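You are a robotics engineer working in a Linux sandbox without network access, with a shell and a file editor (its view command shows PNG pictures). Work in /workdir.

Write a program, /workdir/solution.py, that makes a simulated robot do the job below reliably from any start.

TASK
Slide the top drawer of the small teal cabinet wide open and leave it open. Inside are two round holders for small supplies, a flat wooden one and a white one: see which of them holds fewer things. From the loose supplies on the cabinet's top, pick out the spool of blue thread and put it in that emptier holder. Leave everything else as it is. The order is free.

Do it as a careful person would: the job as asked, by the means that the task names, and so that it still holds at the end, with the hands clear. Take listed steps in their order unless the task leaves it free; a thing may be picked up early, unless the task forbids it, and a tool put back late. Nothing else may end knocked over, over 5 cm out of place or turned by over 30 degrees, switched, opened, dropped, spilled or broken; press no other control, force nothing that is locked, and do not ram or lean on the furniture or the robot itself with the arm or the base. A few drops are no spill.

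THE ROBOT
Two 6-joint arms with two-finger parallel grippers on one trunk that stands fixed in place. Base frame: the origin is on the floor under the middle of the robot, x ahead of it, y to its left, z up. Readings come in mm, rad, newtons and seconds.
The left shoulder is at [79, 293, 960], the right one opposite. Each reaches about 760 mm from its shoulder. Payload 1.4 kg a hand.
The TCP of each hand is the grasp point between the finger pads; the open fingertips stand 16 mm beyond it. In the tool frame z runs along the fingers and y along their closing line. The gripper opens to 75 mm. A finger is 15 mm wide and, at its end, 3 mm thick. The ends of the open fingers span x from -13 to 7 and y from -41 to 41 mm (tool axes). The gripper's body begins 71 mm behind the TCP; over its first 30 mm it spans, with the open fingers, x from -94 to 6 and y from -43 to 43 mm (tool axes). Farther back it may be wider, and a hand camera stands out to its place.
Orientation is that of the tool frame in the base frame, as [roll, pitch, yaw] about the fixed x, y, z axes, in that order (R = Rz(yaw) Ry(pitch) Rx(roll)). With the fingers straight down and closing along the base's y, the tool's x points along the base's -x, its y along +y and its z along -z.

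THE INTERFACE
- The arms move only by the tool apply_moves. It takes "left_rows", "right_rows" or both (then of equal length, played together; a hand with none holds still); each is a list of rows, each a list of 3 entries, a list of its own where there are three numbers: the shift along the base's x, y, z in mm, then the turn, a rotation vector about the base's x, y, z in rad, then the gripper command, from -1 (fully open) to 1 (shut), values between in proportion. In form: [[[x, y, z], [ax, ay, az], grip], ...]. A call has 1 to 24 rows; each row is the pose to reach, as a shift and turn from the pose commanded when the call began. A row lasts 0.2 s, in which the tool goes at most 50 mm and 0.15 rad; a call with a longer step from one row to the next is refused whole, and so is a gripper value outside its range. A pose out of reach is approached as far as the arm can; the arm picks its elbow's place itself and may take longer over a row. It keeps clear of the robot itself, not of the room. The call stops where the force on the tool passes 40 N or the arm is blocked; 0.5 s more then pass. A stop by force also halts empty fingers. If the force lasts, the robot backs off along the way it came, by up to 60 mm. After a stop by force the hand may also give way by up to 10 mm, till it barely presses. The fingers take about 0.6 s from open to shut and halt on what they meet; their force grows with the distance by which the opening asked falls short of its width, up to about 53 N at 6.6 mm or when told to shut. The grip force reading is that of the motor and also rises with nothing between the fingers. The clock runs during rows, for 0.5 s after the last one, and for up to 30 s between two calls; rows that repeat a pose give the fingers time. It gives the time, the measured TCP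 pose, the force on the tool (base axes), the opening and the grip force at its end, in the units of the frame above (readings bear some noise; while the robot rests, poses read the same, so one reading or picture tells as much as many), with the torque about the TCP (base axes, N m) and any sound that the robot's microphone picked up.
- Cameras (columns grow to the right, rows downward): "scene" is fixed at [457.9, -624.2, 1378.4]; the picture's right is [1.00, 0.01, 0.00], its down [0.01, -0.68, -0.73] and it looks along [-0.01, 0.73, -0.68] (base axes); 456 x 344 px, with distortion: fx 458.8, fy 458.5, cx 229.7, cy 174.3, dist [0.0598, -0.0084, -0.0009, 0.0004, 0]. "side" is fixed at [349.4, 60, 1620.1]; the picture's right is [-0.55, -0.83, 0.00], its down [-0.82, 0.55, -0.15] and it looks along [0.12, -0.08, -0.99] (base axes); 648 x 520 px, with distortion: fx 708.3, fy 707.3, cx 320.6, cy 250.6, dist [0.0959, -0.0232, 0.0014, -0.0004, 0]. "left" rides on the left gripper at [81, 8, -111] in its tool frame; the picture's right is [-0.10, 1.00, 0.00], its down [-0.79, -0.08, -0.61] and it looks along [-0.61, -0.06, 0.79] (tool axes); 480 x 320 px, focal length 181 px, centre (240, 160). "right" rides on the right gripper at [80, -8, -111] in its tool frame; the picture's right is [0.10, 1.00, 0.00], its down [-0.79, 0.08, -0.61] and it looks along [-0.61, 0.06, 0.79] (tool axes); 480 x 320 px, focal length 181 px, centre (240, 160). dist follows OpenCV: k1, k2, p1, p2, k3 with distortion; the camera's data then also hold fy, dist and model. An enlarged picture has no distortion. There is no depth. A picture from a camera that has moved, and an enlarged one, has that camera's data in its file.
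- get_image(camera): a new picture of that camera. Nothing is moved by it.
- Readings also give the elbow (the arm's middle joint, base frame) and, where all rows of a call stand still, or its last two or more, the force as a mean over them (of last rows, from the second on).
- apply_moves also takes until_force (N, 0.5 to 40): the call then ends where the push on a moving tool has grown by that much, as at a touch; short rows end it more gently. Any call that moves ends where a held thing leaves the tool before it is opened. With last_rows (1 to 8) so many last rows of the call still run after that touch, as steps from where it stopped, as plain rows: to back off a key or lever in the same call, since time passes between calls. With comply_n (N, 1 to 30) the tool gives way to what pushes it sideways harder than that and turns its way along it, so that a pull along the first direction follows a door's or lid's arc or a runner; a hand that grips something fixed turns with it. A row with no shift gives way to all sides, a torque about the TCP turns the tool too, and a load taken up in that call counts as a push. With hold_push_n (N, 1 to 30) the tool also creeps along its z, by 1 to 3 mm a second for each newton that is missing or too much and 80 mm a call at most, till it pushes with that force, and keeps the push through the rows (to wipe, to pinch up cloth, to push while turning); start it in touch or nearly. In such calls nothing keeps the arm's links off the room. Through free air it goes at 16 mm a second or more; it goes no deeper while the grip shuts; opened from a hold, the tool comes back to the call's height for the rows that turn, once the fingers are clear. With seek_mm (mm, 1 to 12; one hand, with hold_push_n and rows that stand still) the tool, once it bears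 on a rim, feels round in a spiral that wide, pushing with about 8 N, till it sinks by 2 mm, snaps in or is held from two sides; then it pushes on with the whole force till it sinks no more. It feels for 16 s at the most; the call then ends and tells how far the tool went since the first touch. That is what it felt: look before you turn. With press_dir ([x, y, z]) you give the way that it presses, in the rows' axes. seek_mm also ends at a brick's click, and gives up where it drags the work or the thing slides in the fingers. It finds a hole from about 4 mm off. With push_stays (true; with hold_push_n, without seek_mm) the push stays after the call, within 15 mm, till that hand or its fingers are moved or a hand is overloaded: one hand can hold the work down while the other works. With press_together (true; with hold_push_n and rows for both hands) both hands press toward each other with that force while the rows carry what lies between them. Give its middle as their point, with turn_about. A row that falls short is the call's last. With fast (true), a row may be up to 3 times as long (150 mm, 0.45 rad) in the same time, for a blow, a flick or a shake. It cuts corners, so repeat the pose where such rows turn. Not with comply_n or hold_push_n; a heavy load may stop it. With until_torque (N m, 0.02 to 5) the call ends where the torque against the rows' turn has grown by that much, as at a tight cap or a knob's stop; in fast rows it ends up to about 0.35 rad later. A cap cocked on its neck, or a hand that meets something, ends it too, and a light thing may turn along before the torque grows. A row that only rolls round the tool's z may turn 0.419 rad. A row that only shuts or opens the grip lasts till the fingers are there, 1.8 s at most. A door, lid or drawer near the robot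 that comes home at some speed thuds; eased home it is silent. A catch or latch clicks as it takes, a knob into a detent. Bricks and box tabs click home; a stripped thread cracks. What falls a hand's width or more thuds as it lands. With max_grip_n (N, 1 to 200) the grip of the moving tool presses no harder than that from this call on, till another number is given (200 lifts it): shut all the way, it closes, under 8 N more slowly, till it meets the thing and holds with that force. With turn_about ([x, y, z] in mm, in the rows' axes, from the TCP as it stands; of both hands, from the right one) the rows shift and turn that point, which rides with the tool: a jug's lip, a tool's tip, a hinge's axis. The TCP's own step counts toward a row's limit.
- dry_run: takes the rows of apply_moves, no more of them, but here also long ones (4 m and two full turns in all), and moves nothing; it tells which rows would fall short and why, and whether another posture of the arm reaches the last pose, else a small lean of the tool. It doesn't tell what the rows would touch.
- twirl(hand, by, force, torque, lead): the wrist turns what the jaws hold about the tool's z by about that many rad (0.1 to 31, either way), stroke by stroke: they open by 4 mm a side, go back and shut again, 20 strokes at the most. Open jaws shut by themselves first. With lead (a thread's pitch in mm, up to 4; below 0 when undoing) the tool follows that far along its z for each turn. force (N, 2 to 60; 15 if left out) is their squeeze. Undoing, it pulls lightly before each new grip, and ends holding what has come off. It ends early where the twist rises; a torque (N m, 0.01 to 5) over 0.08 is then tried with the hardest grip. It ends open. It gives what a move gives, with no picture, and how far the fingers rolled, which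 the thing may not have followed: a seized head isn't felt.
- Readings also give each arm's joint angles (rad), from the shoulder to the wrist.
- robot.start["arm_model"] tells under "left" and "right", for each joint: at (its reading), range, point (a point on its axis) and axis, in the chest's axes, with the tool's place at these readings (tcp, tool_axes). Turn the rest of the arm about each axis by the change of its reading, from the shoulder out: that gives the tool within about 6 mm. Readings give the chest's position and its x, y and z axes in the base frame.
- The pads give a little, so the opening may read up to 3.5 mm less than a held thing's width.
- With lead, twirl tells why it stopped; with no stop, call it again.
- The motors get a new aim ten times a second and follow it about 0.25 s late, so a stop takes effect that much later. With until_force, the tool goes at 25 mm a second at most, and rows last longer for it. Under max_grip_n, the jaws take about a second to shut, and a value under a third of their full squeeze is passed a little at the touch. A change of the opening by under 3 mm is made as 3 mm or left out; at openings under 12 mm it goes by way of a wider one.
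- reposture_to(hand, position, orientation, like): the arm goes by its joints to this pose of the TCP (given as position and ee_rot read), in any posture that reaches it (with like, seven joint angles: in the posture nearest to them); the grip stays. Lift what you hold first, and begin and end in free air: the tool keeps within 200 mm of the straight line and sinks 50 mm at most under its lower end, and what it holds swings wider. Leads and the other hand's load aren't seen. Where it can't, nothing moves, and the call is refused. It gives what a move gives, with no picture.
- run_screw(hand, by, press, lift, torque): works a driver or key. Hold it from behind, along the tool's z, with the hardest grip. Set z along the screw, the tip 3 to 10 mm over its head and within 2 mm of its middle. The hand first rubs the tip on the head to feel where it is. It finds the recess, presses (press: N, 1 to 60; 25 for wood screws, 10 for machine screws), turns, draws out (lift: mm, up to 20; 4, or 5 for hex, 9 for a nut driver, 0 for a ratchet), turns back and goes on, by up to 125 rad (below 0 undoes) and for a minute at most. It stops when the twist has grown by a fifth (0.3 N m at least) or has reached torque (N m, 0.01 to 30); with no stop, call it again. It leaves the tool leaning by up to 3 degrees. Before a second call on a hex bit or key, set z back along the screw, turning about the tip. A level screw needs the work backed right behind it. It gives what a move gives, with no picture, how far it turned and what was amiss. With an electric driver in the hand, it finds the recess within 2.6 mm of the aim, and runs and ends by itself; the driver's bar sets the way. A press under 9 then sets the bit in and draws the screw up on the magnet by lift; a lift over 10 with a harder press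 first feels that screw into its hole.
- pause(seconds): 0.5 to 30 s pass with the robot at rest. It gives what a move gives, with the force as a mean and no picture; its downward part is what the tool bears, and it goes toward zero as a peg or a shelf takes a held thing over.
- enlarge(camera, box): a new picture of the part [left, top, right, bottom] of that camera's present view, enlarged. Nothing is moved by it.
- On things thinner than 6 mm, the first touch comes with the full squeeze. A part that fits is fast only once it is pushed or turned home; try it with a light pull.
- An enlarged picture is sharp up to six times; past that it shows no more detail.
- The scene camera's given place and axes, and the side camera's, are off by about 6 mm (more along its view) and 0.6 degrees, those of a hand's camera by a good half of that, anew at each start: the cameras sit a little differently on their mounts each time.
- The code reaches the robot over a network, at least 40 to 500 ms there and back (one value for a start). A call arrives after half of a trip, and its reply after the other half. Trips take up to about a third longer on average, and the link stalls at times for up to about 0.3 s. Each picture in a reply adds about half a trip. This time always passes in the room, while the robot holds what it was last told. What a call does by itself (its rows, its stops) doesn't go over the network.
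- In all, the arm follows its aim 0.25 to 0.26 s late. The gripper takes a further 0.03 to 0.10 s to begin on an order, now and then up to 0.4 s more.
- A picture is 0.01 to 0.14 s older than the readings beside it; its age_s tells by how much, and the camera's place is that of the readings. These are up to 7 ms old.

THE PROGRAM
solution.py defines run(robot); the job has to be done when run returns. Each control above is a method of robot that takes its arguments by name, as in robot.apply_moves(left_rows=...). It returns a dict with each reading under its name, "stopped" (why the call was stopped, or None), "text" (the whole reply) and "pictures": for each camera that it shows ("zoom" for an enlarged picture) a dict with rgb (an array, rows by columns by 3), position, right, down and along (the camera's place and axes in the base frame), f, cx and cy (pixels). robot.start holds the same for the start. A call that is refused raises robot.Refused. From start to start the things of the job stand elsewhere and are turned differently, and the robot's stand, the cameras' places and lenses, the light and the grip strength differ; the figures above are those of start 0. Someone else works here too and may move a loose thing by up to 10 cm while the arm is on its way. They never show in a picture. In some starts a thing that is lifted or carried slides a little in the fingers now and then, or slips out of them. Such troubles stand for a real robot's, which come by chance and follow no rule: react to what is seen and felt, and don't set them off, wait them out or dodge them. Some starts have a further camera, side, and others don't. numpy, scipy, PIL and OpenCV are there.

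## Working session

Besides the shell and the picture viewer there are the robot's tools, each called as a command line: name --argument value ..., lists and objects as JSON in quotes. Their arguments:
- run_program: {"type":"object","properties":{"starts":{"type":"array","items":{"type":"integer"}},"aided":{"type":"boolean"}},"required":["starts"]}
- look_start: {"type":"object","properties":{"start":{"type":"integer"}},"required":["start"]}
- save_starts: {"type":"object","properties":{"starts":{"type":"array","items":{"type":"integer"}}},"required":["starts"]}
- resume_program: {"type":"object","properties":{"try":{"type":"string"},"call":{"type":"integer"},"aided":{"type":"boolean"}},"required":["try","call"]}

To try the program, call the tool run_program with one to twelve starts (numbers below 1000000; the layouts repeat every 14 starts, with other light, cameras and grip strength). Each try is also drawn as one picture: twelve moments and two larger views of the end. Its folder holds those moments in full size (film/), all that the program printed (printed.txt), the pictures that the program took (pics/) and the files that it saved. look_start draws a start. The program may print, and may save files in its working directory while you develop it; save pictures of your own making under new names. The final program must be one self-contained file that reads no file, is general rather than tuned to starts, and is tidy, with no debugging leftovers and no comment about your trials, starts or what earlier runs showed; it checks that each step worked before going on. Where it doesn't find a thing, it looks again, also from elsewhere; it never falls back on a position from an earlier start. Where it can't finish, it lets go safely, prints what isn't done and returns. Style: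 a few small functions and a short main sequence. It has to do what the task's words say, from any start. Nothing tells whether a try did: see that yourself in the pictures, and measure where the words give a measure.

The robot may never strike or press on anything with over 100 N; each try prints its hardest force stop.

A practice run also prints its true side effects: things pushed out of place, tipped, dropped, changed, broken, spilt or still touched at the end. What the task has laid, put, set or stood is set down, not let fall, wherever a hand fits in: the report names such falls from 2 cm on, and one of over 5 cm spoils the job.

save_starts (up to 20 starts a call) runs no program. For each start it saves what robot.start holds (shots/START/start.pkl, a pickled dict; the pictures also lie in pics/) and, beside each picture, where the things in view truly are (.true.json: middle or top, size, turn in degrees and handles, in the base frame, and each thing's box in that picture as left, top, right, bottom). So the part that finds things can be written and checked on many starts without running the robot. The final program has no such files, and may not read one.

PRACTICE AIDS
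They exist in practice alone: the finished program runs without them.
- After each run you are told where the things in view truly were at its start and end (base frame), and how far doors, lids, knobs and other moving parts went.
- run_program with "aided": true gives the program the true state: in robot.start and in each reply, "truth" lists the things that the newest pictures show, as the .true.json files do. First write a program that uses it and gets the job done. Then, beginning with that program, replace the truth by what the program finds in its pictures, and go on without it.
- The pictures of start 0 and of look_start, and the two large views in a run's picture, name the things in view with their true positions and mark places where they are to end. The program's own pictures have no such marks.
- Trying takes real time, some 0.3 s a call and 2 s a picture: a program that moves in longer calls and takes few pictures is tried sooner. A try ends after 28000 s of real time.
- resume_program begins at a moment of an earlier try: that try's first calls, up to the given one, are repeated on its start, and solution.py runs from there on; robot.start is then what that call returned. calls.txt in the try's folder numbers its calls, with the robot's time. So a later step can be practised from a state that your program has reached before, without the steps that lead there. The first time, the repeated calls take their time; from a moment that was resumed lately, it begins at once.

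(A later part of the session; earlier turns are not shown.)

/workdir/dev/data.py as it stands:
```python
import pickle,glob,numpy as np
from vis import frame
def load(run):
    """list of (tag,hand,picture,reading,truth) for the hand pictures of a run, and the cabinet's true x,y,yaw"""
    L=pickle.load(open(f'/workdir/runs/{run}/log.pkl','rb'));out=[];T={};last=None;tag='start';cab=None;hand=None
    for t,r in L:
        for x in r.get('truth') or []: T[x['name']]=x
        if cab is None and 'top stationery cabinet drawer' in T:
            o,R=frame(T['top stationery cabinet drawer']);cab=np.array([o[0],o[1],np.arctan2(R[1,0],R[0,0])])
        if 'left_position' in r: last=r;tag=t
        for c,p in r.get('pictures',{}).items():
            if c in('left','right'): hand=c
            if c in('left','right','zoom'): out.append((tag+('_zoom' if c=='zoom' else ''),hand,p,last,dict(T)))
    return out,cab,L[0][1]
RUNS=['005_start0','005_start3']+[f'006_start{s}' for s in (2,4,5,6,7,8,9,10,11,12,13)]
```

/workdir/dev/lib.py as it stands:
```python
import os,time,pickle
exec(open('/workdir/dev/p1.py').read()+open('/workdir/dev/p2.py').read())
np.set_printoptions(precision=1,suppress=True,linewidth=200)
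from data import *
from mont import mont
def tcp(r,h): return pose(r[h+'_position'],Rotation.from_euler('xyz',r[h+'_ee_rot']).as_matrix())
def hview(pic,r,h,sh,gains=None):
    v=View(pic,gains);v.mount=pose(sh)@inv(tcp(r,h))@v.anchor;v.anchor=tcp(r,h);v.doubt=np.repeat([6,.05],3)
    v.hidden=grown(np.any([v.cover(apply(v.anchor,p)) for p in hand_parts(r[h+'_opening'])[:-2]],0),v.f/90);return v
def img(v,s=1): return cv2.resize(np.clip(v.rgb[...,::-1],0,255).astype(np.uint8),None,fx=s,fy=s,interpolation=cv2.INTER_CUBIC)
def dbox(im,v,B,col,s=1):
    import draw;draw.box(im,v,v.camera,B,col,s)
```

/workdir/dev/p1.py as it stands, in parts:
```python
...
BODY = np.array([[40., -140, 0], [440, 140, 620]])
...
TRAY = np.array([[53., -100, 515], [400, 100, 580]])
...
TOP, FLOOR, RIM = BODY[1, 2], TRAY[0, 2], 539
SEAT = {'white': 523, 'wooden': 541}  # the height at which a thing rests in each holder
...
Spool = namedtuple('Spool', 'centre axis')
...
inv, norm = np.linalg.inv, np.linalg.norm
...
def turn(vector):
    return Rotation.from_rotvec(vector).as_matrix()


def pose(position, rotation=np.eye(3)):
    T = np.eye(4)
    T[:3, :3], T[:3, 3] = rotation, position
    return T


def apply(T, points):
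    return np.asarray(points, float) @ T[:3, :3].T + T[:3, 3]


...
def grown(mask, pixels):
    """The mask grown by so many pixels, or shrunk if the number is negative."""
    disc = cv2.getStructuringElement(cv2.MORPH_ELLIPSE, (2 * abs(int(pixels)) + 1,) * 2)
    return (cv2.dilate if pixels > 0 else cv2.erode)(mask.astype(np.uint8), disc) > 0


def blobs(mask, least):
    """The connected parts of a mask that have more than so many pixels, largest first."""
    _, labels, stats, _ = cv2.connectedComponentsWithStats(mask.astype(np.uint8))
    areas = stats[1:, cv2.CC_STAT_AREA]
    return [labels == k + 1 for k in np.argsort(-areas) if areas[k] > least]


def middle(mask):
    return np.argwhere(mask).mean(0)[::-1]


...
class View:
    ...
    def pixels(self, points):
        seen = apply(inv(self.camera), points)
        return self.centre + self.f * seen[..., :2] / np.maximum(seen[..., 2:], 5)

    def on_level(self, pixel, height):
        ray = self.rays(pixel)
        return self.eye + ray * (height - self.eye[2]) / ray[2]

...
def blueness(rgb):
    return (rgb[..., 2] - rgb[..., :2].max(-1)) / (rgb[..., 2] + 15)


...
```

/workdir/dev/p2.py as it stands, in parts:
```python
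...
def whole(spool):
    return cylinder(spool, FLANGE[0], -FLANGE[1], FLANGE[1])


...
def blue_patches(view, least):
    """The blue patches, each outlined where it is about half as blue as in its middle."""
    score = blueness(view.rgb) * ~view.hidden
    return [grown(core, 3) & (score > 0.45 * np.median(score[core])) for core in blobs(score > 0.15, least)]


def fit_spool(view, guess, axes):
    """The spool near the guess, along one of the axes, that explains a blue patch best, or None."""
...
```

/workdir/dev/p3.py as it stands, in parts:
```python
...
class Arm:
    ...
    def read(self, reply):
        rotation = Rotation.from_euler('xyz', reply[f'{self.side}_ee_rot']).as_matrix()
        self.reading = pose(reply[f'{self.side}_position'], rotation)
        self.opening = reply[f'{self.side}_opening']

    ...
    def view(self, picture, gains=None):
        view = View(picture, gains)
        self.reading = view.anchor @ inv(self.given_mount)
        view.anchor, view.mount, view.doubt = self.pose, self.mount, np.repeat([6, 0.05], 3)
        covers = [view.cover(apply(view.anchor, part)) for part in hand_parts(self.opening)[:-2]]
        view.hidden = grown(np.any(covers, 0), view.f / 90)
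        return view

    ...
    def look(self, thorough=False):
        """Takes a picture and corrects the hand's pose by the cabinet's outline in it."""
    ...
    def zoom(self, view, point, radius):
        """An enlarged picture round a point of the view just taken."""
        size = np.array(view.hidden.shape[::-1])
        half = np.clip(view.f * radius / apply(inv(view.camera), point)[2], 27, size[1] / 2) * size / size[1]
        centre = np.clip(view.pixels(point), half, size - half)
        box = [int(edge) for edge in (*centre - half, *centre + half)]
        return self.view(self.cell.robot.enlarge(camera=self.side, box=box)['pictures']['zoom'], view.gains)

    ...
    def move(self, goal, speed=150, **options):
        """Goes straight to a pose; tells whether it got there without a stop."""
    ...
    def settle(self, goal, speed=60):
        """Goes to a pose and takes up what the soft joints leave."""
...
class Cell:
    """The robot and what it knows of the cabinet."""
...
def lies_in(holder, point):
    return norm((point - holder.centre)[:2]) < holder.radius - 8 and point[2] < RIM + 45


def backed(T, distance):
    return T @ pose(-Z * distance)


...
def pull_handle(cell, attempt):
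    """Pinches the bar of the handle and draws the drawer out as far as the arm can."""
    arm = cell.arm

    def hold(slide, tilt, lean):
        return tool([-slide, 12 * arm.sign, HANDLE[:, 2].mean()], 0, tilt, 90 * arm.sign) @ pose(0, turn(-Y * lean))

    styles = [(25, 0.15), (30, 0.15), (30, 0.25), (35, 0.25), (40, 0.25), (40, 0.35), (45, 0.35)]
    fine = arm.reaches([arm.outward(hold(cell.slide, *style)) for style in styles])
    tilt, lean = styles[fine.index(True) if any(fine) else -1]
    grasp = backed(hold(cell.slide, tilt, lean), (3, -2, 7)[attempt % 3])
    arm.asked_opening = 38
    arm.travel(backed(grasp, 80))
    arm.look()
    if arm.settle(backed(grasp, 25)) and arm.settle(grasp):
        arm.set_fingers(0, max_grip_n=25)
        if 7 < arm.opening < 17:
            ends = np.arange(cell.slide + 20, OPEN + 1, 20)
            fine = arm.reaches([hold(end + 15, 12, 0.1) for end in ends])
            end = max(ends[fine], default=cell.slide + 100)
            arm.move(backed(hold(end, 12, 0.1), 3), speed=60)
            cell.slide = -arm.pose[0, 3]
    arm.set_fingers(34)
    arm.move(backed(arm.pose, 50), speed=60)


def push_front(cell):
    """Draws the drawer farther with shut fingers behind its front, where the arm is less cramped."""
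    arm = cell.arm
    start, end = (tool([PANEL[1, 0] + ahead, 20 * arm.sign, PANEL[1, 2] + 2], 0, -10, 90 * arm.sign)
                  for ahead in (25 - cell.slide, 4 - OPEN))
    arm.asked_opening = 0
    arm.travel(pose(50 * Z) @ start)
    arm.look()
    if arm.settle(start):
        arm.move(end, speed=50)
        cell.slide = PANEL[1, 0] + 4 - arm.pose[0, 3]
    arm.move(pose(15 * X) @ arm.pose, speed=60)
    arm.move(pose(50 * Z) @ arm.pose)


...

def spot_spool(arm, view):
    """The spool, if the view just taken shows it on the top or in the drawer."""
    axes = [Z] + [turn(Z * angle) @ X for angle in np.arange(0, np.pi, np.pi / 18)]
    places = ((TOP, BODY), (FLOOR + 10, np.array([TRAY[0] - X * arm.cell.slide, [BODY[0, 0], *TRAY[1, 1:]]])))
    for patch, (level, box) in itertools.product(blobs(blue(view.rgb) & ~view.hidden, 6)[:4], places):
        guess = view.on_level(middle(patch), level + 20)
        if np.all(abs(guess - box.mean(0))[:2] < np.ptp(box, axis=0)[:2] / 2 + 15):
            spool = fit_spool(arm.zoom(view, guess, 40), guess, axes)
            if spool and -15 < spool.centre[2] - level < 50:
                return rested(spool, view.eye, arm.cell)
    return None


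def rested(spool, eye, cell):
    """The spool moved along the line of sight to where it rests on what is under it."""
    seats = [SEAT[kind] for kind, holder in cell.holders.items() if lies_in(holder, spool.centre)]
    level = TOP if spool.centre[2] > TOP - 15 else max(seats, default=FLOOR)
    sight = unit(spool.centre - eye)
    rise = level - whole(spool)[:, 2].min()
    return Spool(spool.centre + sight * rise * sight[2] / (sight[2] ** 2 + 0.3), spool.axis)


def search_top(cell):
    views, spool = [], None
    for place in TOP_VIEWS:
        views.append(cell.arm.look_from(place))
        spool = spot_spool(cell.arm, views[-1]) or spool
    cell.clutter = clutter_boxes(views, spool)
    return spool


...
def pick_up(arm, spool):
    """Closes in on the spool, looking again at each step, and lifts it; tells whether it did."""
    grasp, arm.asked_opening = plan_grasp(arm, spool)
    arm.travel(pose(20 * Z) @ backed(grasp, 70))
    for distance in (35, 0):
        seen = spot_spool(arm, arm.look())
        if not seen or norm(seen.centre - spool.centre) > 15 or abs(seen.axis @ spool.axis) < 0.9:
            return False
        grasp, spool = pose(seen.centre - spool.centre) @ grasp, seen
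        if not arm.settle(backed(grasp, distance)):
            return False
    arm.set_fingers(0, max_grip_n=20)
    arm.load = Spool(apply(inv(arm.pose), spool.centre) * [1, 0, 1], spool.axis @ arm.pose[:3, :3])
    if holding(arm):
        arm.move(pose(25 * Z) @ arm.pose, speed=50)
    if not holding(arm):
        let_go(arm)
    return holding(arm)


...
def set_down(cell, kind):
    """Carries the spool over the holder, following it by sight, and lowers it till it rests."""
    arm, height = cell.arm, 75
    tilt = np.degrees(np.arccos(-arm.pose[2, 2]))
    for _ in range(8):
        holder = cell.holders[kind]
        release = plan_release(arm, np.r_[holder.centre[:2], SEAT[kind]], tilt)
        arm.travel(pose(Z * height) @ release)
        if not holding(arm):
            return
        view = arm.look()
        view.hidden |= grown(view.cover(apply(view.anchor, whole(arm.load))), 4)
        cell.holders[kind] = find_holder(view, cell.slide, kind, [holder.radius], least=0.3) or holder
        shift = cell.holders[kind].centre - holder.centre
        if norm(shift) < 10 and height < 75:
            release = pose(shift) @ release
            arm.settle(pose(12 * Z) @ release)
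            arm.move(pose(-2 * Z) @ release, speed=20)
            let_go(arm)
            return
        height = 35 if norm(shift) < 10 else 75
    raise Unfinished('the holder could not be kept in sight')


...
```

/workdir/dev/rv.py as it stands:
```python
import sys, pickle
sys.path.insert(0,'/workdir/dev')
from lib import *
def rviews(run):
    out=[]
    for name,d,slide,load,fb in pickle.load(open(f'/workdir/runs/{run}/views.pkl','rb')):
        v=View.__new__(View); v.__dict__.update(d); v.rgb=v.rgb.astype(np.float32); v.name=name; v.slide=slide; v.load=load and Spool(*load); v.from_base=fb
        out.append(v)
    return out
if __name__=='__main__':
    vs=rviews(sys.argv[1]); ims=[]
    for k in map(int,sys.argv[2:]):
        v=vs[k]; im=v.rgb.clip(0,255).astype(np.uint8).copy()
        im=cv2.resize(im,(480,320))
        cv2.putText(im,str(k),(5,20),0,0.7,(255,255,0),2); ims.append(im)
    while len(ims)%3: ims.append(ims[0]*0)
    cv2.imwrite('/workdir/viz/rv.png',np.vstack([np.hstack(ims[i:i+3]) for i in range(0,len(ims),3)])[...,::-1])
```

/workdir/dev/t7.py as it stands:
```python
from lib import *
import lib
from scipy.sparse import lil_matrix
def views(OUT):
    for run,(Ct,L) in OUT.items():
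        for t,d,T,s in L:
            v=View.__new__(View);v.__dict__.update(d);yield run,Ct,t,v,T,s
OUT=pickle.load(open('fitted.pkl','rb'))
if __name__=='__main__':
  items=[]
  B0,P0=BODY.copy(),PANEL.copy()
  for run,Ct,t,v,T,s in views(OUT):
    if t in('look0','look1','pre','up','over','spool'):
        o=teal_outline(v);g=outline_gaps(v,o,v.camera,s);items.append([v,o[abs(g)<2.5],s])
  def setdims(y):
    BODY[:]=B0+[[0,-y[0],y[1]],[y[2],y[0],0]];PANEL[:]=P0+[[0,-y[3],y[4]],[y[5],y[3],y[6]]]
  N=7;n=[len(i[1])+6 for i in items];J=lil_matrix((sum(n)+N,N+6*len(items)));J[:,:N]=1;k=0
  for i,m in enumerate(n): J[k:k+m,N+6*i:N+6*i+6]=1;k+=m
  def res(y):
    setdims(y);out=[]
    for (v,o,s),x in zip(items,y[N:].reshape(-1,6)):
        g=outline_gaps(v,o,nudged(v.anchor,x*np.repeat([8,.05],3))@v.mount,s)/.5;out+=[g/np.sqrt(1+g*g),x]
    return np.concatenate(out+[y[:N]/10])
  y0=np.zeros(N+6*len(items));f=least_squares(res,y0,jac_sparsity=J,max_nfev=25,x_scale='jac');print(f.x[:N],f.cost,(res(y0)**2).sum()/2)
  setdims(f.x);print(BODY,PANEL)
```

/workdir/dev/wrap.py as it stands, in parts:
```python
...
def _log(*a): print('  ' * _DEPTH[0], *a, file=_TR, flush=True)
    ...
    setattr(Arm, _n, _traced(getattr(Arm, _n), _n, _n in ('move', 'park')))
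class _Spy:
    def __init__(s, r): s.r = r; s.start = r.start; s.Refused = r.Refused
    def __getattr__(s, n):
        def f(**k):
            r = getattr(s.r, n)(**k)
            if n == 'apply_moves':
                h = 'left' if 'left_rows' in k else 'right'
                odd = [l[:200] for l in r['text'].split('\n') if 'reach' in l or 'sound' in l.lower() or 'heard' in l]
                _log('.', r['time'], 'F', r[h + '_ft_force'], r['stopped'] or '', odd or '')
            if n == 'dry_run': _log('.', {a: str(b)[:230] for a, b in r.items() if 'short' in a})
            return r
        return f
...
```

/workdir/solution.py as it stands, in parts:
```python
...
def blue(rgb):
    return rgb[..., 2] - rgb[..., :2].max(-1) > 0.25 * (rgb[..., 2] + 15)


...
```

```bash
cd /workdir/dev; grep -l fit_spool t*.py; cat t10.py; cat t11.py
```

```text
t12.py
t8.py
t9.py
from t7 import *
import lib
ims=[];keep={}
ob=lib.blobs
def spy(m,l):
    r=ob(m,l);keep['m']=m;return r
for run,Ct,t,v,T,s in views(OUT):
    if t in('up_zoom','over_zoom') and s>100:
        for kind in('white','wooden'):
            h=find_holder(v,s,kind)
            if h:
                lib.blobs=spy;n=count_things(v,h);lib.blobs=ob
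                if n is None: continue
                r=h.radius;_P,rgb,_=level_picture(v,h.centre-r,h.centre+r,RIM,.5);im=np.clip(rgb[...,::-1],0,255).astype(np.uint8).copy();m=keep['m'];im[m&~grown(m,-1)]=(255,0,255)
                sh=np.log(cv2.GaussianBlur(rgb,(0,0),1)+10).mean(-1);ro=100*np.sqrt(abs(cv2.cornerMinEigenVal(sh,15)))[norm(_P-h.centre,axis=-1)<.7*r].max();cv2.putText(im,f'{n} {ro:.2f}',(5,20),0,.7,(0,0,255),2);ims.append(im)
                if kind=='wooden': wood=(v,h)
                if kind=='white' and 'wood' in globals() and len(ims)%3==0:
                    # paste the white button from the wooden disc into the dish
                    wv,wh=wood;P,wr,_=level_picture(wv,wh.centre-40,wh.centre+40,RIM,.5);b=ob(grown(grown(pale(wr)&(norm(P-wh.centre,axis=-1)<37),3),-4),600)
                    if b:
                        c=P[tuple(middle(b[0])[::-1].round().astype(int))];yy,xx=np.mgrid[:320,:480];rays=v.rays(np.dstack([xx,yy]));Q=v.eye+rays*((RIM-v.eye[2])/rays[...,2:])-(h.centre+[8,-10,0])
                        src=sample(wv.rgb,wv.pixels(Q+c));m=norm(Q,axis=-1)<10.5;v.rgb=v.rgb.copy();v.rgb[m]=src[m]*np.median(v.rgb[m],0)/np.median(src[m],0)
                        lib.blobs=spy;n=count_things(v,h);lib.blobs=ob
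                        _,rgb,_=level_picture(v,h.centre-r,h.centre+r,RIM,.5);im=np.clip(rgb[...,::-1],0,255).astype(np.uint8).copy();m=keep['m'];im[m&~grown(m,-1)]=(255,0,255)
                        sh=np.log(cv2.GaussianBlur(rgb,(0,0),1)+10).mean(-1);ro=100*np.sqrt(abs(cv2.cornerMinEigenVal(sh,15)))[norm(_P-h.centre,axis=-1)<.7*r].max();cv2.putText(im,f'{n} pasted {ro:.2f}',(5,20),0,.7,(0,0,255),2);ims.append(im)
cv2.imwrite('../viz/a.png',mont(ims,8,(190,190)))
from lib import *
D,cab,st=load('006_start9')
# drift between last reading and the picture's camera; zoom axes
for tag,h,p,r,T in D:
    v=View(p);print(tag,difference(inv(tcp(st,h))@View(st['pictures'][h]).anchor,inv(tcp(r,h))@v.anchor)*np.repeat([1,57.3],3),end=' | ')
ims=[]
v0=hview(st['pictures']['left'],st,'left',np.zeros(3))
for P in [([-110,40,850],0,15,45),([-110,40,840],0,28,45),([-90,40,840],0,25,65),([-110,30,830],0,25,90),([-100,-50,780],0,40,0),([-90,-50,800],0,35,0),([-110,15,790],0,0,90),([-10,15,780],0,10,90)]:
    v0.anchor=tool(*P);im=np.full((320,480,3),200,np.uint8);
    im[v0.cover(corners(BODY))]=(130,130,20);im[v0.cover(corners(np.array([[40,-140,620],[440,140,620]])))]=(170,170,20)
    im[v0.cover(corners(np.array([[-247,-100,515],[40,100,515]])))]=(60,60,60);im[v0.cover(corners(PANEL-300*X))]=(130,130,20)
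    dbox(im,v0,np.array([[40,-140,620],[240,140,620.]]),(0,0,255));im[v0.hidden]=30;cv2.putText(im,str(P),(5,312),0,.6,(0,255,255),1);ims.append(im)
cv2.imwrite('../viz/a.png',mont(ims,4,(400,267)))
```

```bash
cd /workdir/dev; cat > t13.py <<'E'
from t7 import *
from rv import rviews
import lib
axes = [Z]
items=[]
for run,Ct,t,v,T,s in views(OUT):
    if 'zoom' in t and 'thread spool' in T:
        c=apply(inv(Ct),T['thread spool']['centre']) if Ct.shape==(4,4) else None
        px=v.pixels(c)
        if 30<px[0]<450 and 30<px[1]<290: items.append((run,t,v,c))
vs=rviews('011_start1')
items+=[('011',k,vs[k],np.array(g,float)) for k,g in ((22,(-170,-48,545)),(25,(-170,-48,545)),(9,(64,95,641.5)),(11,(64,95,641.5)),(13,(64,95,641.5)),(15,(64,95,641.5)))]
print(len(items))
for fac in (0.5,0.6,0.7):
    def bp(view,least):
        score = blueness(view.rgb) * ~view.hidden
        return [grown(core, 3) & (score > fac * np.median(score[core])) for core in blobs(score > 0.15, least)]
    lib.blue_patches=bp
    e=[]
    for run,t,v,c in items:
        s=fit_spool(v,c,axes)
        e.append(np.nan if not s else 100*(norm(s.centre-v.eye)/norm(c-v.eye)-1))
    print(fac,np.nanmedian(e),np.array(e).round(1))
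E
head -c 600 t9.py; python3 t13.py
```

```text
from t7 import *
import lib
L=[(v,apply(inv(Ct),T['thread spool']['centre'])) for run,Ct,t,v,T,s in views(OUT) if t=='spool_zoom' and run not in('006_start10','006_start13')]
L=[(v,S) for v,S in L if not blobs(blue(v.rgb),40)[0][:2].any()]
for r in(12.2,12.6,13):
  for h in(15.5,16,16.5):
    lib.THREAD=(r,h);e=[];io=[]
    for v,S in L:
        sp=fit_spool(v,S,[Z]);b=blobs(blue(v.rgb),40)[0];th,fl=spool_picture(v,sp);e.append((sp.centre-S)@unit(sp.centre-v.eye));io.append((th&b).sum()/(th|b).sum())
    print(r,h,np.mean(e).round(1),np.std(e).round(1),np.mean(io).round(3))
ims=[]
for run,Ct,t28
0.5 -1.3114667194150553 [-9.8 -1.  -1.9 -2.  -1.2 -1.1 -0.6 -1.5 -7.4  1.4 -1.7 -1.6 -1.  -1.3 -1.4 -6.9 -1.3 -0.9 -2.8 -2.5 -0.3  0.2  6.1  6.3 -1.1 -1.1 -1.4 -1.7]
0.6 -0.3753918497759967 [-9.1 -0.1 -1.2 -1.4 -0.4 -0.1  0.4 -0.6 -6.7  2.1 -1.  -0.8 -0.3 -0.6 -0.4 -6.3 -0.3 -0.2 -1.8 -1.6  0.6  1.2  9.4  9.8 -0.1 -0.3 -0.4 -0.7]
0.7 0.6636191544915016 [-7.9  1.2 -0.3 -0.6  0.9  1.1  1.5  0.4 -5.3  3.1  0.1  0.1  0.7  0.2  0.6 -5.4  0.8  1.  -0.4 -0.5  1.8  2.4 13.4 14.3  1.3  0.5  0.7  0.4]
```

```bash
cd /workdir/dev; python3 - <<'E'
p=open('p2.py').read()
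p=p.replace('''"""The blue patches, each outlined where it is about half as blue as in its middle."""''','''"""The blue patches, largest first, each outlined against its own shade of blue."""''').replace("score > 0.45 * np","score > 0.6 * np")
open('p2.py','w').write(p)
p=open('p3.py').read()
a=p.index('def spot_spool'); b=p.index('def search_top')
p=p[:a]+'''def spot_spool(arm, view):
    """The spool, if the view just taken shows it on the top or in the drawer."""
    axes = [Z] + [turn(Z * angle) @ X for angle in np.arange(0, np.pi, np.pi / 18)]
    drawer = np.array([TRAY[0] - X * arm.cell.slide, [BODY[0, 0], TRAY[1, 1], FLOOR]])
    for patch, box in itertools.product(blue_patches(view, 4), (BODY, drawer)):
        guess = view.on_level(middle(patch), box[1, 2] + 22)
        if np.all(abs(guess - box.mean(0))[:2] < np.ptp(box, axis=0)[:2] / 2 + 15):
            spool = fit_spool(arm.zoom(view, guess, 40), guess, axes)
            if spool and norm(spool.centre - guess) < 15 + 0.15 * norm(guess - view.eye):
                seats = [SEAT[kind] for kind, holder in arm.cell.holders.items() if lies_in(holder, guess)]
                return rested(spool, view.eye, max(seats, default=box[1, 2]))
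    return None


def rested(spool, eye, level):
    """The spool moved along the line of sight toward resting on the level, the more so from afar."""
    sight = spool.centre - eye
    rise = level - whole(spool)[:, 2].min()
    return Spool(spool.centre + sight * rise * sight[2] / (sight[2] ** 2 + 100 ** 2), spool.axis)


'''+p[b:]
p=p.replace("""            arm.move(backed(hold(end, 12, 0.1), 3), speed=60)
""","""            arm.move(backed(hold(end + 10, 12, 0.1), 3), speed=60)
""")
p=p.replace("""        arm.move(end, speed=50)
        cell.slide""","""        arm.settle(end, speed=50)
        cell.slide""")
p=p.replace("arm.move(pose(25 * Z) @ arm.pose, speed=50)","arm.move(pose(40 * Z) @ arm.pose, speed=50)")
p=p.replace("""        view = arm.look()
        view.hidden |=""","""        view = arm.look()
        arm.zoom(view, apply(arm.pose, arm.load.centre), 40)
        view.hidden |=""")
open('p3.py','w').write(p)
p=open('wrap.py').read()
p=p.replace("""            if n == 'dry_run'""","""            if n in ('get_image',) and r.get('truth') and _CELL:
                _log('T', *[f"{t['name'][-6:]} {apply(_CELL[0].from_base, t['centre'])} {t.get('tilt', '')}" for t in r['truth'] if t['name'] in ('thread spool', 'button dish')], *[t['now'] for t in r['truth'] if t['name'].startswith('top stat')])
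            if n == 'dry_run'""").replace("str(b)[:230]","str(b)[:130]")
p=p.replace("class _Spy:","""_CELL = []; _ci = Cell.__init__
def _init(s, r): _CELL.append(s); _ci(s, r)
Cell.__init__ = _init
class _Spy:""")
open('wrap.py','w').write(p)
E
cat > mk.sh <<'E'
cd /workdir/dev; cat p1.py p2.py p3.py wrap.py > ../solution.py; python3 -m py_compile ../solution.py && wc -l ../solution.py
E
sh mk.sh; python3 -c "
import json;d=json.load(open('/workdir/shots/1/pics/000_scene.true.json'))
print([t for t in (d if isinstance(d,list) else d.get('things',d)) if 'spool' in str(t)[:60]])" 2>&1 | cut -c1-600
```

```text
946 ../solution.py
[{'name': 'thread spool', 'centre': [584.0, 105.0, 641.0], 'size': [28.0, 28.0, 43.0], 'yaw': 113.0, 'tilt': 0, 'foot_top_z': [620.0, 663.0], 'box': [224, 289, 240, 313]}]
```

run_program --starts '[14,16,17,18,19,20,21]' --aided true

```text
start 14: the program ran to its end; ended at 130 s after 95 calls; force stops 0; side effects: none; picture: runs/012_start14/film.png
truly, at the start (base frame, mm): top stationery cabinet drawer middle [678.0, -40.0, 537.0], slid to 0.0 (shut 0.0, open 315.0); thread spool middle [619.0, 67.0, 641.0], turned -17.0 degrees; embossing folder lid middle [412.0, -375.0, 810.0], turned to -0.0 degrees (shut 0.0, open 78.0); press bed middle [416.0, -375.0, 804.0], slid to 0.0 (shut 0.0, open 165.0); steel roller middle [500.0, -375.0, 829.0], turned to 0.0 degrees (shut 0.0, open 360.0); crank embossing press middle [500.0, -375.0, 822.0], turned -90.0 degrees; cream note paper middle [255.0, -400.0, 760.0], its own corners [[201.0, -330.0, 760.0], [201.0, -470.0, 760.0], [309.0, -470.0, 760.0], [309.0, -330.0, 760.0]], 100% lying open; eraser middle [620.0, -39.0, 626.0], turned -90.0 degrees; pink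 washi tape roll middle [710.0, 61.0, 627.0], turned -90.0 degrees; glue stick middle [700.0, -49.0, 668.0], turned -90.0 degrees
truly, at the end (base frame, mm): top stationery cabinet drawer middle [381.0, -40.0, 537.0], slid to 296.9 (shut 0.0, open 315.0); thread spool middle [445.0, -45.0, 545.0], turned -49.0 degrees; button dish middle [454.0, -52.0, 526.0], turned 176.0 degrees; embossing folder lid middle [412.0, -375.0, 810.0], turned to -0.0 degrees (shut 0.0, open 78.0); press bed middle [416.0, -375.0, 804.0], slid to 0.0 (shut 0.0, open 165.0); cream note paper middle [255.0, -400.0, 760.0], its own corners [[201.0, -330.0, 760.0], [201.0, -470.0, 760.0], [309.0, -470.0, 760.0], [309.0, -330.0, 760.0]], 100% lying open; steel roller middle [500.0, -375.0, 829.0], turned to 0.0 degrees (shut 0.0, open 360.0); crank embossing press middle [500.0, -375.0, 822.0], turned -90.0 degrees; press crank middle [500.0, -477.0, 891.0], turned to 0.0 degrees (shut 0.0, open 360.0)
truly, parts that move: top stationery cabinet drawer slides from 0 (shut) to 315 (open) mm: 0 at the start, 0 to 296.9 on the way, 296.9 at the end; embossing folder lid turns from 0 (shut) to 78 (open) degrees: -0 at the start, -0 to -0 on the way, -0 at the end; press bed slides from 0 (shut) to 165 (open) mm: 0 at the start, 0 to 0 on the way, 0 at the end; steel roller turns from 0 (shut) to 360 (open) degrees: 0 at the start, 0 to 0 on the way, 0 at the end; second stationery cabinet drawer slides from 0 (shut) to 315 (open) mm: 0 at the start, 0 to 0 on the way, 0 at the end; third stationery cabinet drawer slides from 0 (shut) to 315 (open) mm: 0 at the start, 0 to 0 on the way, 0 at the end; fourth stationery cabinet drawer slides from 0 (shut) to 315 (open) mm: 0 at the start, 0 to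 0 on the way, 0 at the end; fifth stationery cabinet drawer slides from 0 (shut) to 315 (open) mm: 0 at the start, 0 to 0 on the way, 0 at the end
The wooden holder has 3 things, the white one 0.
Done: the drawer is open by 302 mm and the spool is in the white holder.

start 16: the program ran to its end; ended at 108 s after 76 calls; force stops 0; side effects: none; picture: runs/012_start16/film.png
truly, at the start (base frame, mm): top stationery cabinet drawer middle [543.0, 415.0, 537.0], slid to 0.0 (shut 0.0, open 315.0); thread spool middle [530.0, 407.0, 641.0], turned 137.0 degrees; cream note paper middle [499.0, -138.0, 760.0], its own corners [[411.0, -127.0, 760.0], [510.0, -226.0, 760.0], [586.0, -149.0, 760.0], [487.0, -50.0, 760.0]], 100% lying open; embossing folder lid middle [592.0, -9.0, 810.0], turned to -0.0 degrees (shut 0.0, open 78.0); press bed middle [595.0, -6.0, 804.0], slid to 0.0 (shut 0.0, open 165.0); steel roller middle [654.0, 53.0, 829.0], turned to 0.0 degrees (shut 0.0, open 360.0); crank embossing press middle [654.0, 53.0, 822.0], turned -45.0 degrees
truly, at the end (base frame, mm): top stationery cabinet drawer middle [333.0, 206.0, 537.0], slid to 296.6 (shut 0.0, open 315.0); thread spool middle [419.0, 239.0, 545.0], turned 137.0 degrees; button dish middle [421.0, 244.0, 526.0], turned -134.0 degrees; cream note paper middle [499.0, -138.0, 760.0], its own corners [[411.0, -127.0, 760.0], [510.0, -226.0, 760.0], [586.0, -149.0, 760.0], [487.0, -50.0, 760.0]], 100% lying open; button middle [268.0, 239.0, 543.0], turned -45.0 degrees; button middle [280.0, 205.0, 543.0], turned -45.0 degrees; button middle [248.0, 215.0, 543.0], turned -45.0 degrees; lid middle [268.0, 218.0, 528.0], turned -45.0 degrees; embossing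 folder lid middle [592.0, -9.0, 810.0], turned to -0.0 degrees (shut 0.0, open 78.0)
truly, parts that move: top stationery cabinet drawer slides from 0 (shut) to 315 (open) mm: 0 at the start, 0 to 296.6 on the way, 296.6 at the end; embossing folder lid turns from 0 (shut) to 78 (open) degrees: -0 at the start, -0 to -0 on the way, -0 at the end; press bed slides from 0 (shut) to 165 (open) mm: 0 at the start, 0 to 0 on the way, 0 at the end; steel roller turns from 0 (shut) to 360 (open) degrees: 0 at the start, 0 to 0 on the way, 0 at the end; second stationery cabinet drawer slides from 0 (shut) to 315 (open) mm: 0 at the start, 0 to 0 on the way, 0 at the end; third stationery cabinet drawer slides from 0 (shut) to 315 (open) mm: 0 at the start, 0 to 0 on the way, 0 at the end; fourth stationery cabinet drawer slides from 0 (shut) to 315 (open) mm: 0 at the start, 0 to 0 on the way, 0 at the end; fifth stationery cabinet drawer slides from 0 (shut) to 315 (open) mm: 0 at the start, 0 to 0 on the way, 0 at the end
The wooden holder has 3 things, the white one 0.
Done: the drawer is open by 300 mm and the spool is in the white holder.

start 17: the program ran to its end; ended at 116 s after 75 calls; force stops 0; side effects: none; picture: runs/012_start17/film.png
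truly, at the start (base frame, mm): top stationery cabinet drawer middle [628.0, 10.0, 537.0], slid to 0.0 (shut 0.0, open 315.0); thread spool middle [538.0, 102.0, 641.0], turned -141.0 degrees; embossing folder lid middle [362.0, -325.0, 810.0], turned to -0.0 degrees (shut 0.0, open 78.0); press bed middle [366.0, -325.0, 804.0], slid to 0.0 (shut 0.0, open 165.0); steel roller middle [450.0, -325.0, 829.0], turned to 0.0 degrees (shut 0.0, open 360.0); crank embossing press middle [450.0, -325.0, 822.0], turned -90.0 degrees; cream note paper middle [205.0, -350.0, 760.0], its own corners [[151.0, -280.0, 760.0], [151.0, -420.0, 760.0], [259.0, -420.0, 760.0], [259.0, -280.0, 760.0]], 100% lying open; press crank middle [450.0, -427.0, 891.0], turned to 0.0 degrees (shut 0.0, open 360.0); eraser middle [612.0, -50.0, 626.0], turned -90.0 degrees; glue stick middle [692.0, -60.0, 668.0], turned -90.0 degrees; pink washi tape roll middle [702.0, 50.0, 627.0], turned -90.0 degrees
truly, at the end (base frame, mm): top stationery cabinet drawer middle [329.0, 10.0, 537.0], slid to 298.5 (shut 0.0, open 315.0); thread spool middle [288.0, -35.0, 545.0], turned -140.0 degrees; button dish middle [293.0, -35.0, 526.0], turned -90.0 degrees; embossing folder lid middle [362.0, -325.0, 810.0], turned to -0.0 degrees (shut 0.0, open 78.0); press bed middle [366.0, -325.0, 804.0], slid to 0.0 (shut 0.0, open 165.0); steel roller middle [450.0, -325.0, 829.0], turned to 0.0 degrees (shut 0.0, open 360.0); press crank middle [450.0, -427.0, 891.0], turned to 0.0 degrees (shut 0.0, open 360.0); cream note paper middle [205.0, -350.0, 760.0], its own corners [[151.0, -280.0, 760.0], [151.0, -420.0, 760.0], [259.0, -420.0, 760.0], [259.0, -280.0, 760.0]], 100% lying open; crank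 embossing press middle [450.0, -325.0, 822.0], turned -90.0 degrees; punch lever middle [535.0, -580.0, 833.0], turned to -0.0 degrees (shut 0.0, open 15.0); punch catch drawer middle [499.0, -580.0, 767.0], slid to 0.0 (shut 0.0, open 100.0); lever circle punch middle [525.0, -580.0, 794.0], turned -90.0 degrees
truly, parts that move: top stationery cabinet drawer slides from 0 (shut) to 315 (open) mm: 0 at the start, 0 to 298.5 on the way, 298.5 at the end; embossing folder lid turns from 0 (shut) to 78 (open) degrees: -0 at the start, -0 to -0 on the way, -0 at the end; press bed slides from 0 (shut) to 165 (open) mm: 0 at the start, 0 to 0 on the way, 0 at the end; steel roller turns from 0 (shut) to 360 (open) degrees: 0 at the start, 0 to 0 on the way, 0 at the end; press crank turns from 0 (shut) to 360 (open) degrees: 0 at the start, 0 to 0 on the way, 0 at the end; second stationery cabinet drawer slides from 0 (shut) to 315 (open) mm: 0 at the start, 0 to 0 on the way, 0 at the end; third stationery cabinet drawer slides from 0 (shut) to 315 (open) mm: 0 at the start, 0 to 0 on the way, 0 at the end; fourth stationery cabinet drawer slides from 0 (shut) to 315 (open) mm: 0 at the start, 0 to 0 on the way, 0 at the end
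The wooden holder has 3 things, the white one 0.
Done: the drawer is open by 304 mm and the spool is in the white holder.

start 18: the program ran to its end; ended at 140 s after 92 calls; force stops 0; side effects: none; picture: runs/012_start18/film.png
truly, at the start (base frame, mm): top stationery cabinet drawer middle [728.0, 10.0, 537.0], slid to 0.0 (shut 0.0, open 315.0); thread spool middle [647.0, 91.0, 641.0], turned 158.0 degrees; embossing folder lid middle [462.0, -325.0, 810.0], turned to -0.0 degrees (shut 0.0, open 78.0); press bed middle [466.0, -325.0, 804.0], slid to 0.0 (shut 0.0, open 165.0); cream note paper middle [305.0, -350.0, 760.0], its own corners [[251.0, -280.0, 760.0], [251.0, -420.0, 760.0], [359.0, -420.0, 760.0], [359.0, -280.0, 760.0]], 100% lying open; steel roller middle [550.0, -325.0, 829.0], turned to 0.0 degrees (shut 0.0, open 360.0); crank embossing press middle [550.0, -325.0, 822.0], turned -90.0 degrees; eraser middle [729.0, -50.0, 626.0], turned -90.0 degrees
truly, at the end (base frame, mm): top stationery cabinet drawer middle [443.0, 10.0, 537.0], slid to 285.1 (shut 0.0, open 315.0); thread spool middle [386.0, -34.0, 545.0], turned 171.0 degrees; button dish middle [406.0, -35.0, 526.0], turned -90.0 degrees; cream note paper middle [305.0, -350.0, 760.0], its own corners [[251.0, -280.0, 760.0], [251.0, -420.0, 760.0], [359.0, -420.0, 760.0], [359.0, -280.0, 760.0]], 100% lying open; embossing folder lid middle [462.0, -325.0, 810.0], turned to -0.0 degrees (shut 0.0, open 78.0); press bed middle [466.0, -325.0, 804.0], slid to 0.0 (shut 0.0, open 165.0); steel roller middle [550.0, -325.0, 829.0], turned to 0.0 degrees (shut 0.0, open 360.0); crank embossing press middle [550.0, -325.0, 822.0], turned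 -90.0 degrees
truly, parts that move: top stationery cabinet drawer slides from 0 (shut) to 315 (open) mm: 0 at the start, 0 to 287.2 on the way, 285.1 at the end; embossing folder lid turns from 0 (shut) to 78 (open) degrees: -0 at the start, -0 to -0 on the way, -0 at the end; press bed slides from 0 (shut) to 165 (open) mm: 0 at the start, 0 to 0 on the way, 0 at the end; steel roller turns from 0 (shut) to 360 (open) degrees: 0 at the start, 0 to 0 on the way, 0 at the end; second stationery cabinet drawer slides from 0 (shut) to 315 (open) mm: 0 at the start, 0 to 0 on the way, 0 at the end; third stationery cabinet drawer slides from 0 (shut) to 315 (open) mm: 0 at the start, 0 to 0 on the way, 0 at the end; fourth stationery cabinet drawer slides from 0 (shut) to 315 (open) mm: 0 at the start, 0 to 0 on the way, 0 at the end; fifth stationery cabinet drawer slides from 0 (shut) to 315 (open) mm: 0 at the start, 0 to 0 on the way, 0 at the end
The wooden holder has 3 things, the white one 0.
Done: the drawer is open by 294 mm and the spool is in the white holder.

start 19: the program ran to its end; ended at 112 s after 80 calls; force stops 0; side effects: none; picture: runs/012_start19/film.png
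truly, at the start (base frame, mm): top stationery cabinet drawer middle [628.0, -40.0, 537.0], slid to 0.0 (shut 0.0, open 315.0); thread spool middle [548.0, -16.0, 641.0], turned 17.0 degrees; embossing folder lid middle [362.0, -375.0, 810.0], turned to -0.0 degrees (shut 0.0, open 78.0); press bed middle [366.0, -375.0, 804.0], slid to 0.0 (shut 0.0, open 165.0); steel roller middle [450.0, -375.0, 829.0], turned to 0.0 degrees (shut 0.0, open 360.0); crank embossing press middle [450.0, -375.0, 822.0], turned -90.0 degrees; cream note paper middle [205.0, -400.0, 760.0], its own corners [[151.0, -330.0, 760.0], [151.0, -470.0, 760.0], [259.0, -470.0, 760.0], [259.0, -330.0, 760.0]], 100% lying open; press crank middle [450.0, -477.0, 891.0], turned to 0.0 degrees (shut 0.0, open 360.0); eraser middle [624.0, -100.0, 626.0], turned -90.0 degrees; glue stick middle [704.0, -110.0, 668.0], turned -90.0 degrees; pink washi tape roll middle [714.0, 0.0, 627.0], turned -90.0 degrees
truly, at the end (base frame, mm): top stationery cabinet drawer middle [331.0, -40.0, 537.0], slid to 296.5 (shut 0.0, open 315.0); thread spool middle [293.0, -84.0, 545.0], turned 17.0 degrees; button dish middle [295.0, -85.0, 526.0], turned -90.0 degrees; embossing folder lid middle [362.0, -375.0, 810.0], turned to -0.0 degrees (shut 0.0, open 78.0); press bed middle [366.0, -375.0, 804.0], slid to 0.0 (shut 0.0, open 165.0); steel roller middle [450.0, -375.0, 829.0], turned to 0.0 degrees (shut 0.0, open 360.0); cream note paper middle [205.0, -400.0, 760.0], its own corners [[151.0, -330.0, 760.0], [151.0, -470.0, 760.0], [259.0, -470.0, 760.0], [259.0, -330.0, 760.0]], 100% lying open; crank embossing press middle [450.0, -375.0, 822.0], turned -90.0 degrees; press crank middle [450.0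, -477.0, 891.0], turned to 0.0 degrees (shut 0.0, open 360.0); punch lever middle [535.0, -630.0, 833.0], turned to -0.0 degrees (shut 0.0, open 15.0); punch catch drawer middle [499.0, -630.0, 767.0], slid to 0.0 (shut 0.0, open 100.0)
truly, parts that move: top stationery cabinet drawer slides from 0 (shut) to 315 (open) mm: 0 at the start, 0 to 296.5 on the way, 296.5 at the end; embossing folder lid turns from 0 (shut) to 78 (open) degrees: -0 at the start, -0 to -0 on the way, -0 at the end; press bed slides from 0 (shut) to 165 (open) mm: 0 at the start, 0 to 0 on the way, 0 at the end; steel roller turns from 0 (shut) to 360 (open) degrees: 0 at the start, 0 to 0 on the way, 0 at the end; press crank turns from 0 (shut) to 360 (open) degrees: 0 at the start, 0 to 0 on the way, 0 at the end; second stationery cabinet drawer slides from 0 (shut) to 315 (open) mm: 0 at the start, 0 to 0 on the way, 0 at the end; third stationery cabinet drawer slides from 0 (shut) to 315 (open) mm: 0 at the start, 0 to 0 on the way, 0 at the end; fourth stationery cabinet drawer slides from 0 (shut) to 315 (open) mm: 0 at the start, 0 to 0 on the way, 0 at the end
The wooden holder has 3 things, the white one 0.
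Done: the drawer is open by 300 mm and the spool is in the white holder.

start 20: the program ran to its end; ended at 141 s after 93 calls; force stops 0; side effects: none; picture: runs/012_start20/film.png
truly, at the start (base frame, mm): top stationery cabinet drawer middle [728.0, 10.0, 537.0], slid to 0.0 (shut 0.0, open 315.0); thread spool middle [665.0, -52.0, 641.0], turned -42.0 degrees; embossing folder lid middle [462.0, -325.0, 810.0], turned to -0.0 degrees (shut 0.0, open 78.0); press bed middle [466.0, -325.0, 804.0], slid to 0.0 (shut 0.0, open 165.0); steel roller middle [550.0, -325.0, 829.0], turned to 0.0 degrees (shut 0.0, open 360.0); crank embossing press middle [550.0, -325.0, 822.0], turned -90.0 degrees; cream note paper middle [305.0, -350.0, 760.0], its own corners [[251.0, -280.0, 760.0], [251.0, -420.0, 760.0], [359.0, -420.0, 760.0], [359.0, -280.0, 760.0]], 100% lying open; press crank middle [550.0, -427.0, 891.0], turned to 0.0 degrees (shut 0.0, open 360.0); punch catch drawer middle [599.0, -580.0, 767.0], slid to 0.0 (shut 0.0, open 100.0)
truly, at the end (base frame, mm): top stationery cabinet drawer middle [450.0, 10.0, 537.0], slid to 277.2 (shut 0.0, open 315.0); thread spool middle [388.0, -35.0, 545.0], turned -56.0 degrees; button dish middle [414.0, -35.0, 526.0], turned -90.0 degrees; cream note paper middle [305.0, -350.0, 760.0], its own corners [[251.0, -280.0, 760.0], [251.0, -420.0, 760.0], [359.0, -420.0, 760.0], [359.0, -280.0, 760.0]], 100% lying open; embossing folder lid middle [462.0, -325.0, 810.0], turned to -0.0 degrees (shut 0.0, open 78.0); press bed middle [466.0, -325.0, 804.0], slid to 0.0 (shut 0.0, open 165.0); steel roller middle [550.0, -325.0, 829.0], turned to 0.0 degrees (shut 0.0, open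 360.0); press crank middle [550.0, -427.0, 891.0], turned to 0.0 degrees (shut 0.0, open 360.0); crank embossing press middle [550.0, -325.0, 822.0], turned -90.0 degrees
truly, parts that move: top stationery cabinet drawer slides from 0 (shut) to 315 (open) mm: 0 at the start, 0 to 289 on the way, 277.2 at the end; embossing folder lid turns from 0 (shut) to 78 (open) degrees: -0 at the start, -0 to -0 on the way, -0 at the end; press bed slides from 0 (shut) to 165 (open) mm: 0 at the start, 0 to 0 on the way, 0 at the end; steel roller turns from 0 (shut) to 360 (open) degrees: 0 at the start, 0 to 0 on the way, 0 at the end; press crank turns from 0 (shut) to 360 (open) degrees: 0 at the start, 0 to 0 on the way, 0 at the end; punch catch drawer slides from 0 (shut) to 100 (open) mm: 0 at the start, 0 to 0 on the way, 0 at the end; second stationery cabinet drawer slides from 0 (shut) to 315 (open) mm: 0 at the start, 0 to 0 on the way, 0 at the end; third stationery cabinet drawer slides from 0 (shut) to 315 (open) mm: 0 at the start, 0 to 0 on the way, 0 at the end
The wooden holder has 3 things, the white one 0.
Not done: the spool of blue thread was not found.

start 21: the program ran to its end; ended at 126 s after 90 calls; force stops 0; side effects: none; picture: runs/012_start21/film.png
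truly, at the start (base frame, mm): top stationery cabinet drawer middle [522.0, -507.0, 537.0], slid to 0.0 (shut 0.0, open 315.0); thread spool middle [597.0, -409.0, 641.0], turned -146.0 degrees; embossing folder lid middle [97.0, -557.0, 810.0], turned to -0.0 degrees (shut 0.0, open 78.0); press bed middle [100.0, -559.0, 804.0], slid to 0.0 (shut 0.0, open 165.0); press crank middle [87.0, -690.0, 891.0], turned to 0.0 degrees (shut 0.0, open 360.0); crank embossing press middle [159.0, -619.0, 822.0], turned -135.0 degrees; cream note paper middle [-32.0, -463.0, 760.0], its own corners [[-21.0, -375.0, 760.0], [-120.0, -474.0, 760.0], [-43.0, -551.0, 760.0], [56.0, -452.0, 760.0]], 100% lying open; lever circle punch middle [32.0, -852.0, 794.0], turned -135.0 degrees; blue washi tape roll middle [255.0, -891.0, 779.0], turned -135.0 degrees; wooden tape spindle middle [255.0, -891.0, 810.0], turned -135.0 degrees
truly, at the end (base frame, mm): top stationery cabinet drawer middle [307.0, -293.0, 537.0], slid to 302.8 (shut 0.0, open 315.0); thread spool middle [355.0, -361.0, 545.0], turned -146.0 degrees; button dish middle [359.0, -366.0, 526.0], turned 49.0 degrees; embossing folder lid middle [97.0, -557.0, 810.0], turned to -0.0 degrees (shut 0.0, open 78.0); press bed middle [100.0, -559.0, 804.0], slid to 0.0 (shut 0.0, open 165.0); crank embossing press middle [159.0, -619.0, 822.0], turned -135.0 degrees; cream note paper middle [-32.0, -463.0, 760.0], its own corners [[-21.0, -375.0, 760.0], [-120.0, -474.0, 760.0], [-43.0, -551.0, 760.0], [56.0, -452.0, 760.0]], 100% lying open; button middle [307.0, -241.0, 543.0], turned -135.0 degrees; button middle [341.0, -228.0, 543.0], turned -135.0 degrees; button middle [317.0, -208.0, 543.0], turned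 -135.0 degrees; lid middle [320.0, -228.0, 528.0], turned -135.0 degrees
truly, parts that move: top stationery cabinet drawer slides from 0 (shut) to 315 (open) mm: 0 at the start, 0 to 302.9 on the way, 302.8 at the end; embossing folder lid turns from 0 (shut) to 78 (open) degrees: -0 at the start, -0 to -0 on the way, -0 at the end; press bed slides from 0 (shut) to 165 (open) mm: 0 at the start, 0 to 0 on the way, 0 at the end; press crank turns from 0 (shut) to 360 (open) degrees: 0 at the start, 0 to 0 on the way, 0 at the end; second stationery cabinet drawer slides from 0 (shut) to 315 (open) mm: 0 at the start, 0 to 0 on the way, 0 at the end; third stationery cabinet drawer slides from 0 (shut) to 315 (open) mm: 0 at the start, 0 to 0 on the way, 0 at the end; fourth stationery cabinet drawer slides from 0 (shut) to 315 (open) mm: 0 at the start, 0 to 0 on the way, 0 at the end; fifth stationery cabinet drawer slides from 0 (shut) to 315 (open) mm: 0 at the start, 0 to 0 on the way, 0 at the end
The wooden holder has 3 things, the white one 0.
Not done: the spool of blue thread was not found.
```

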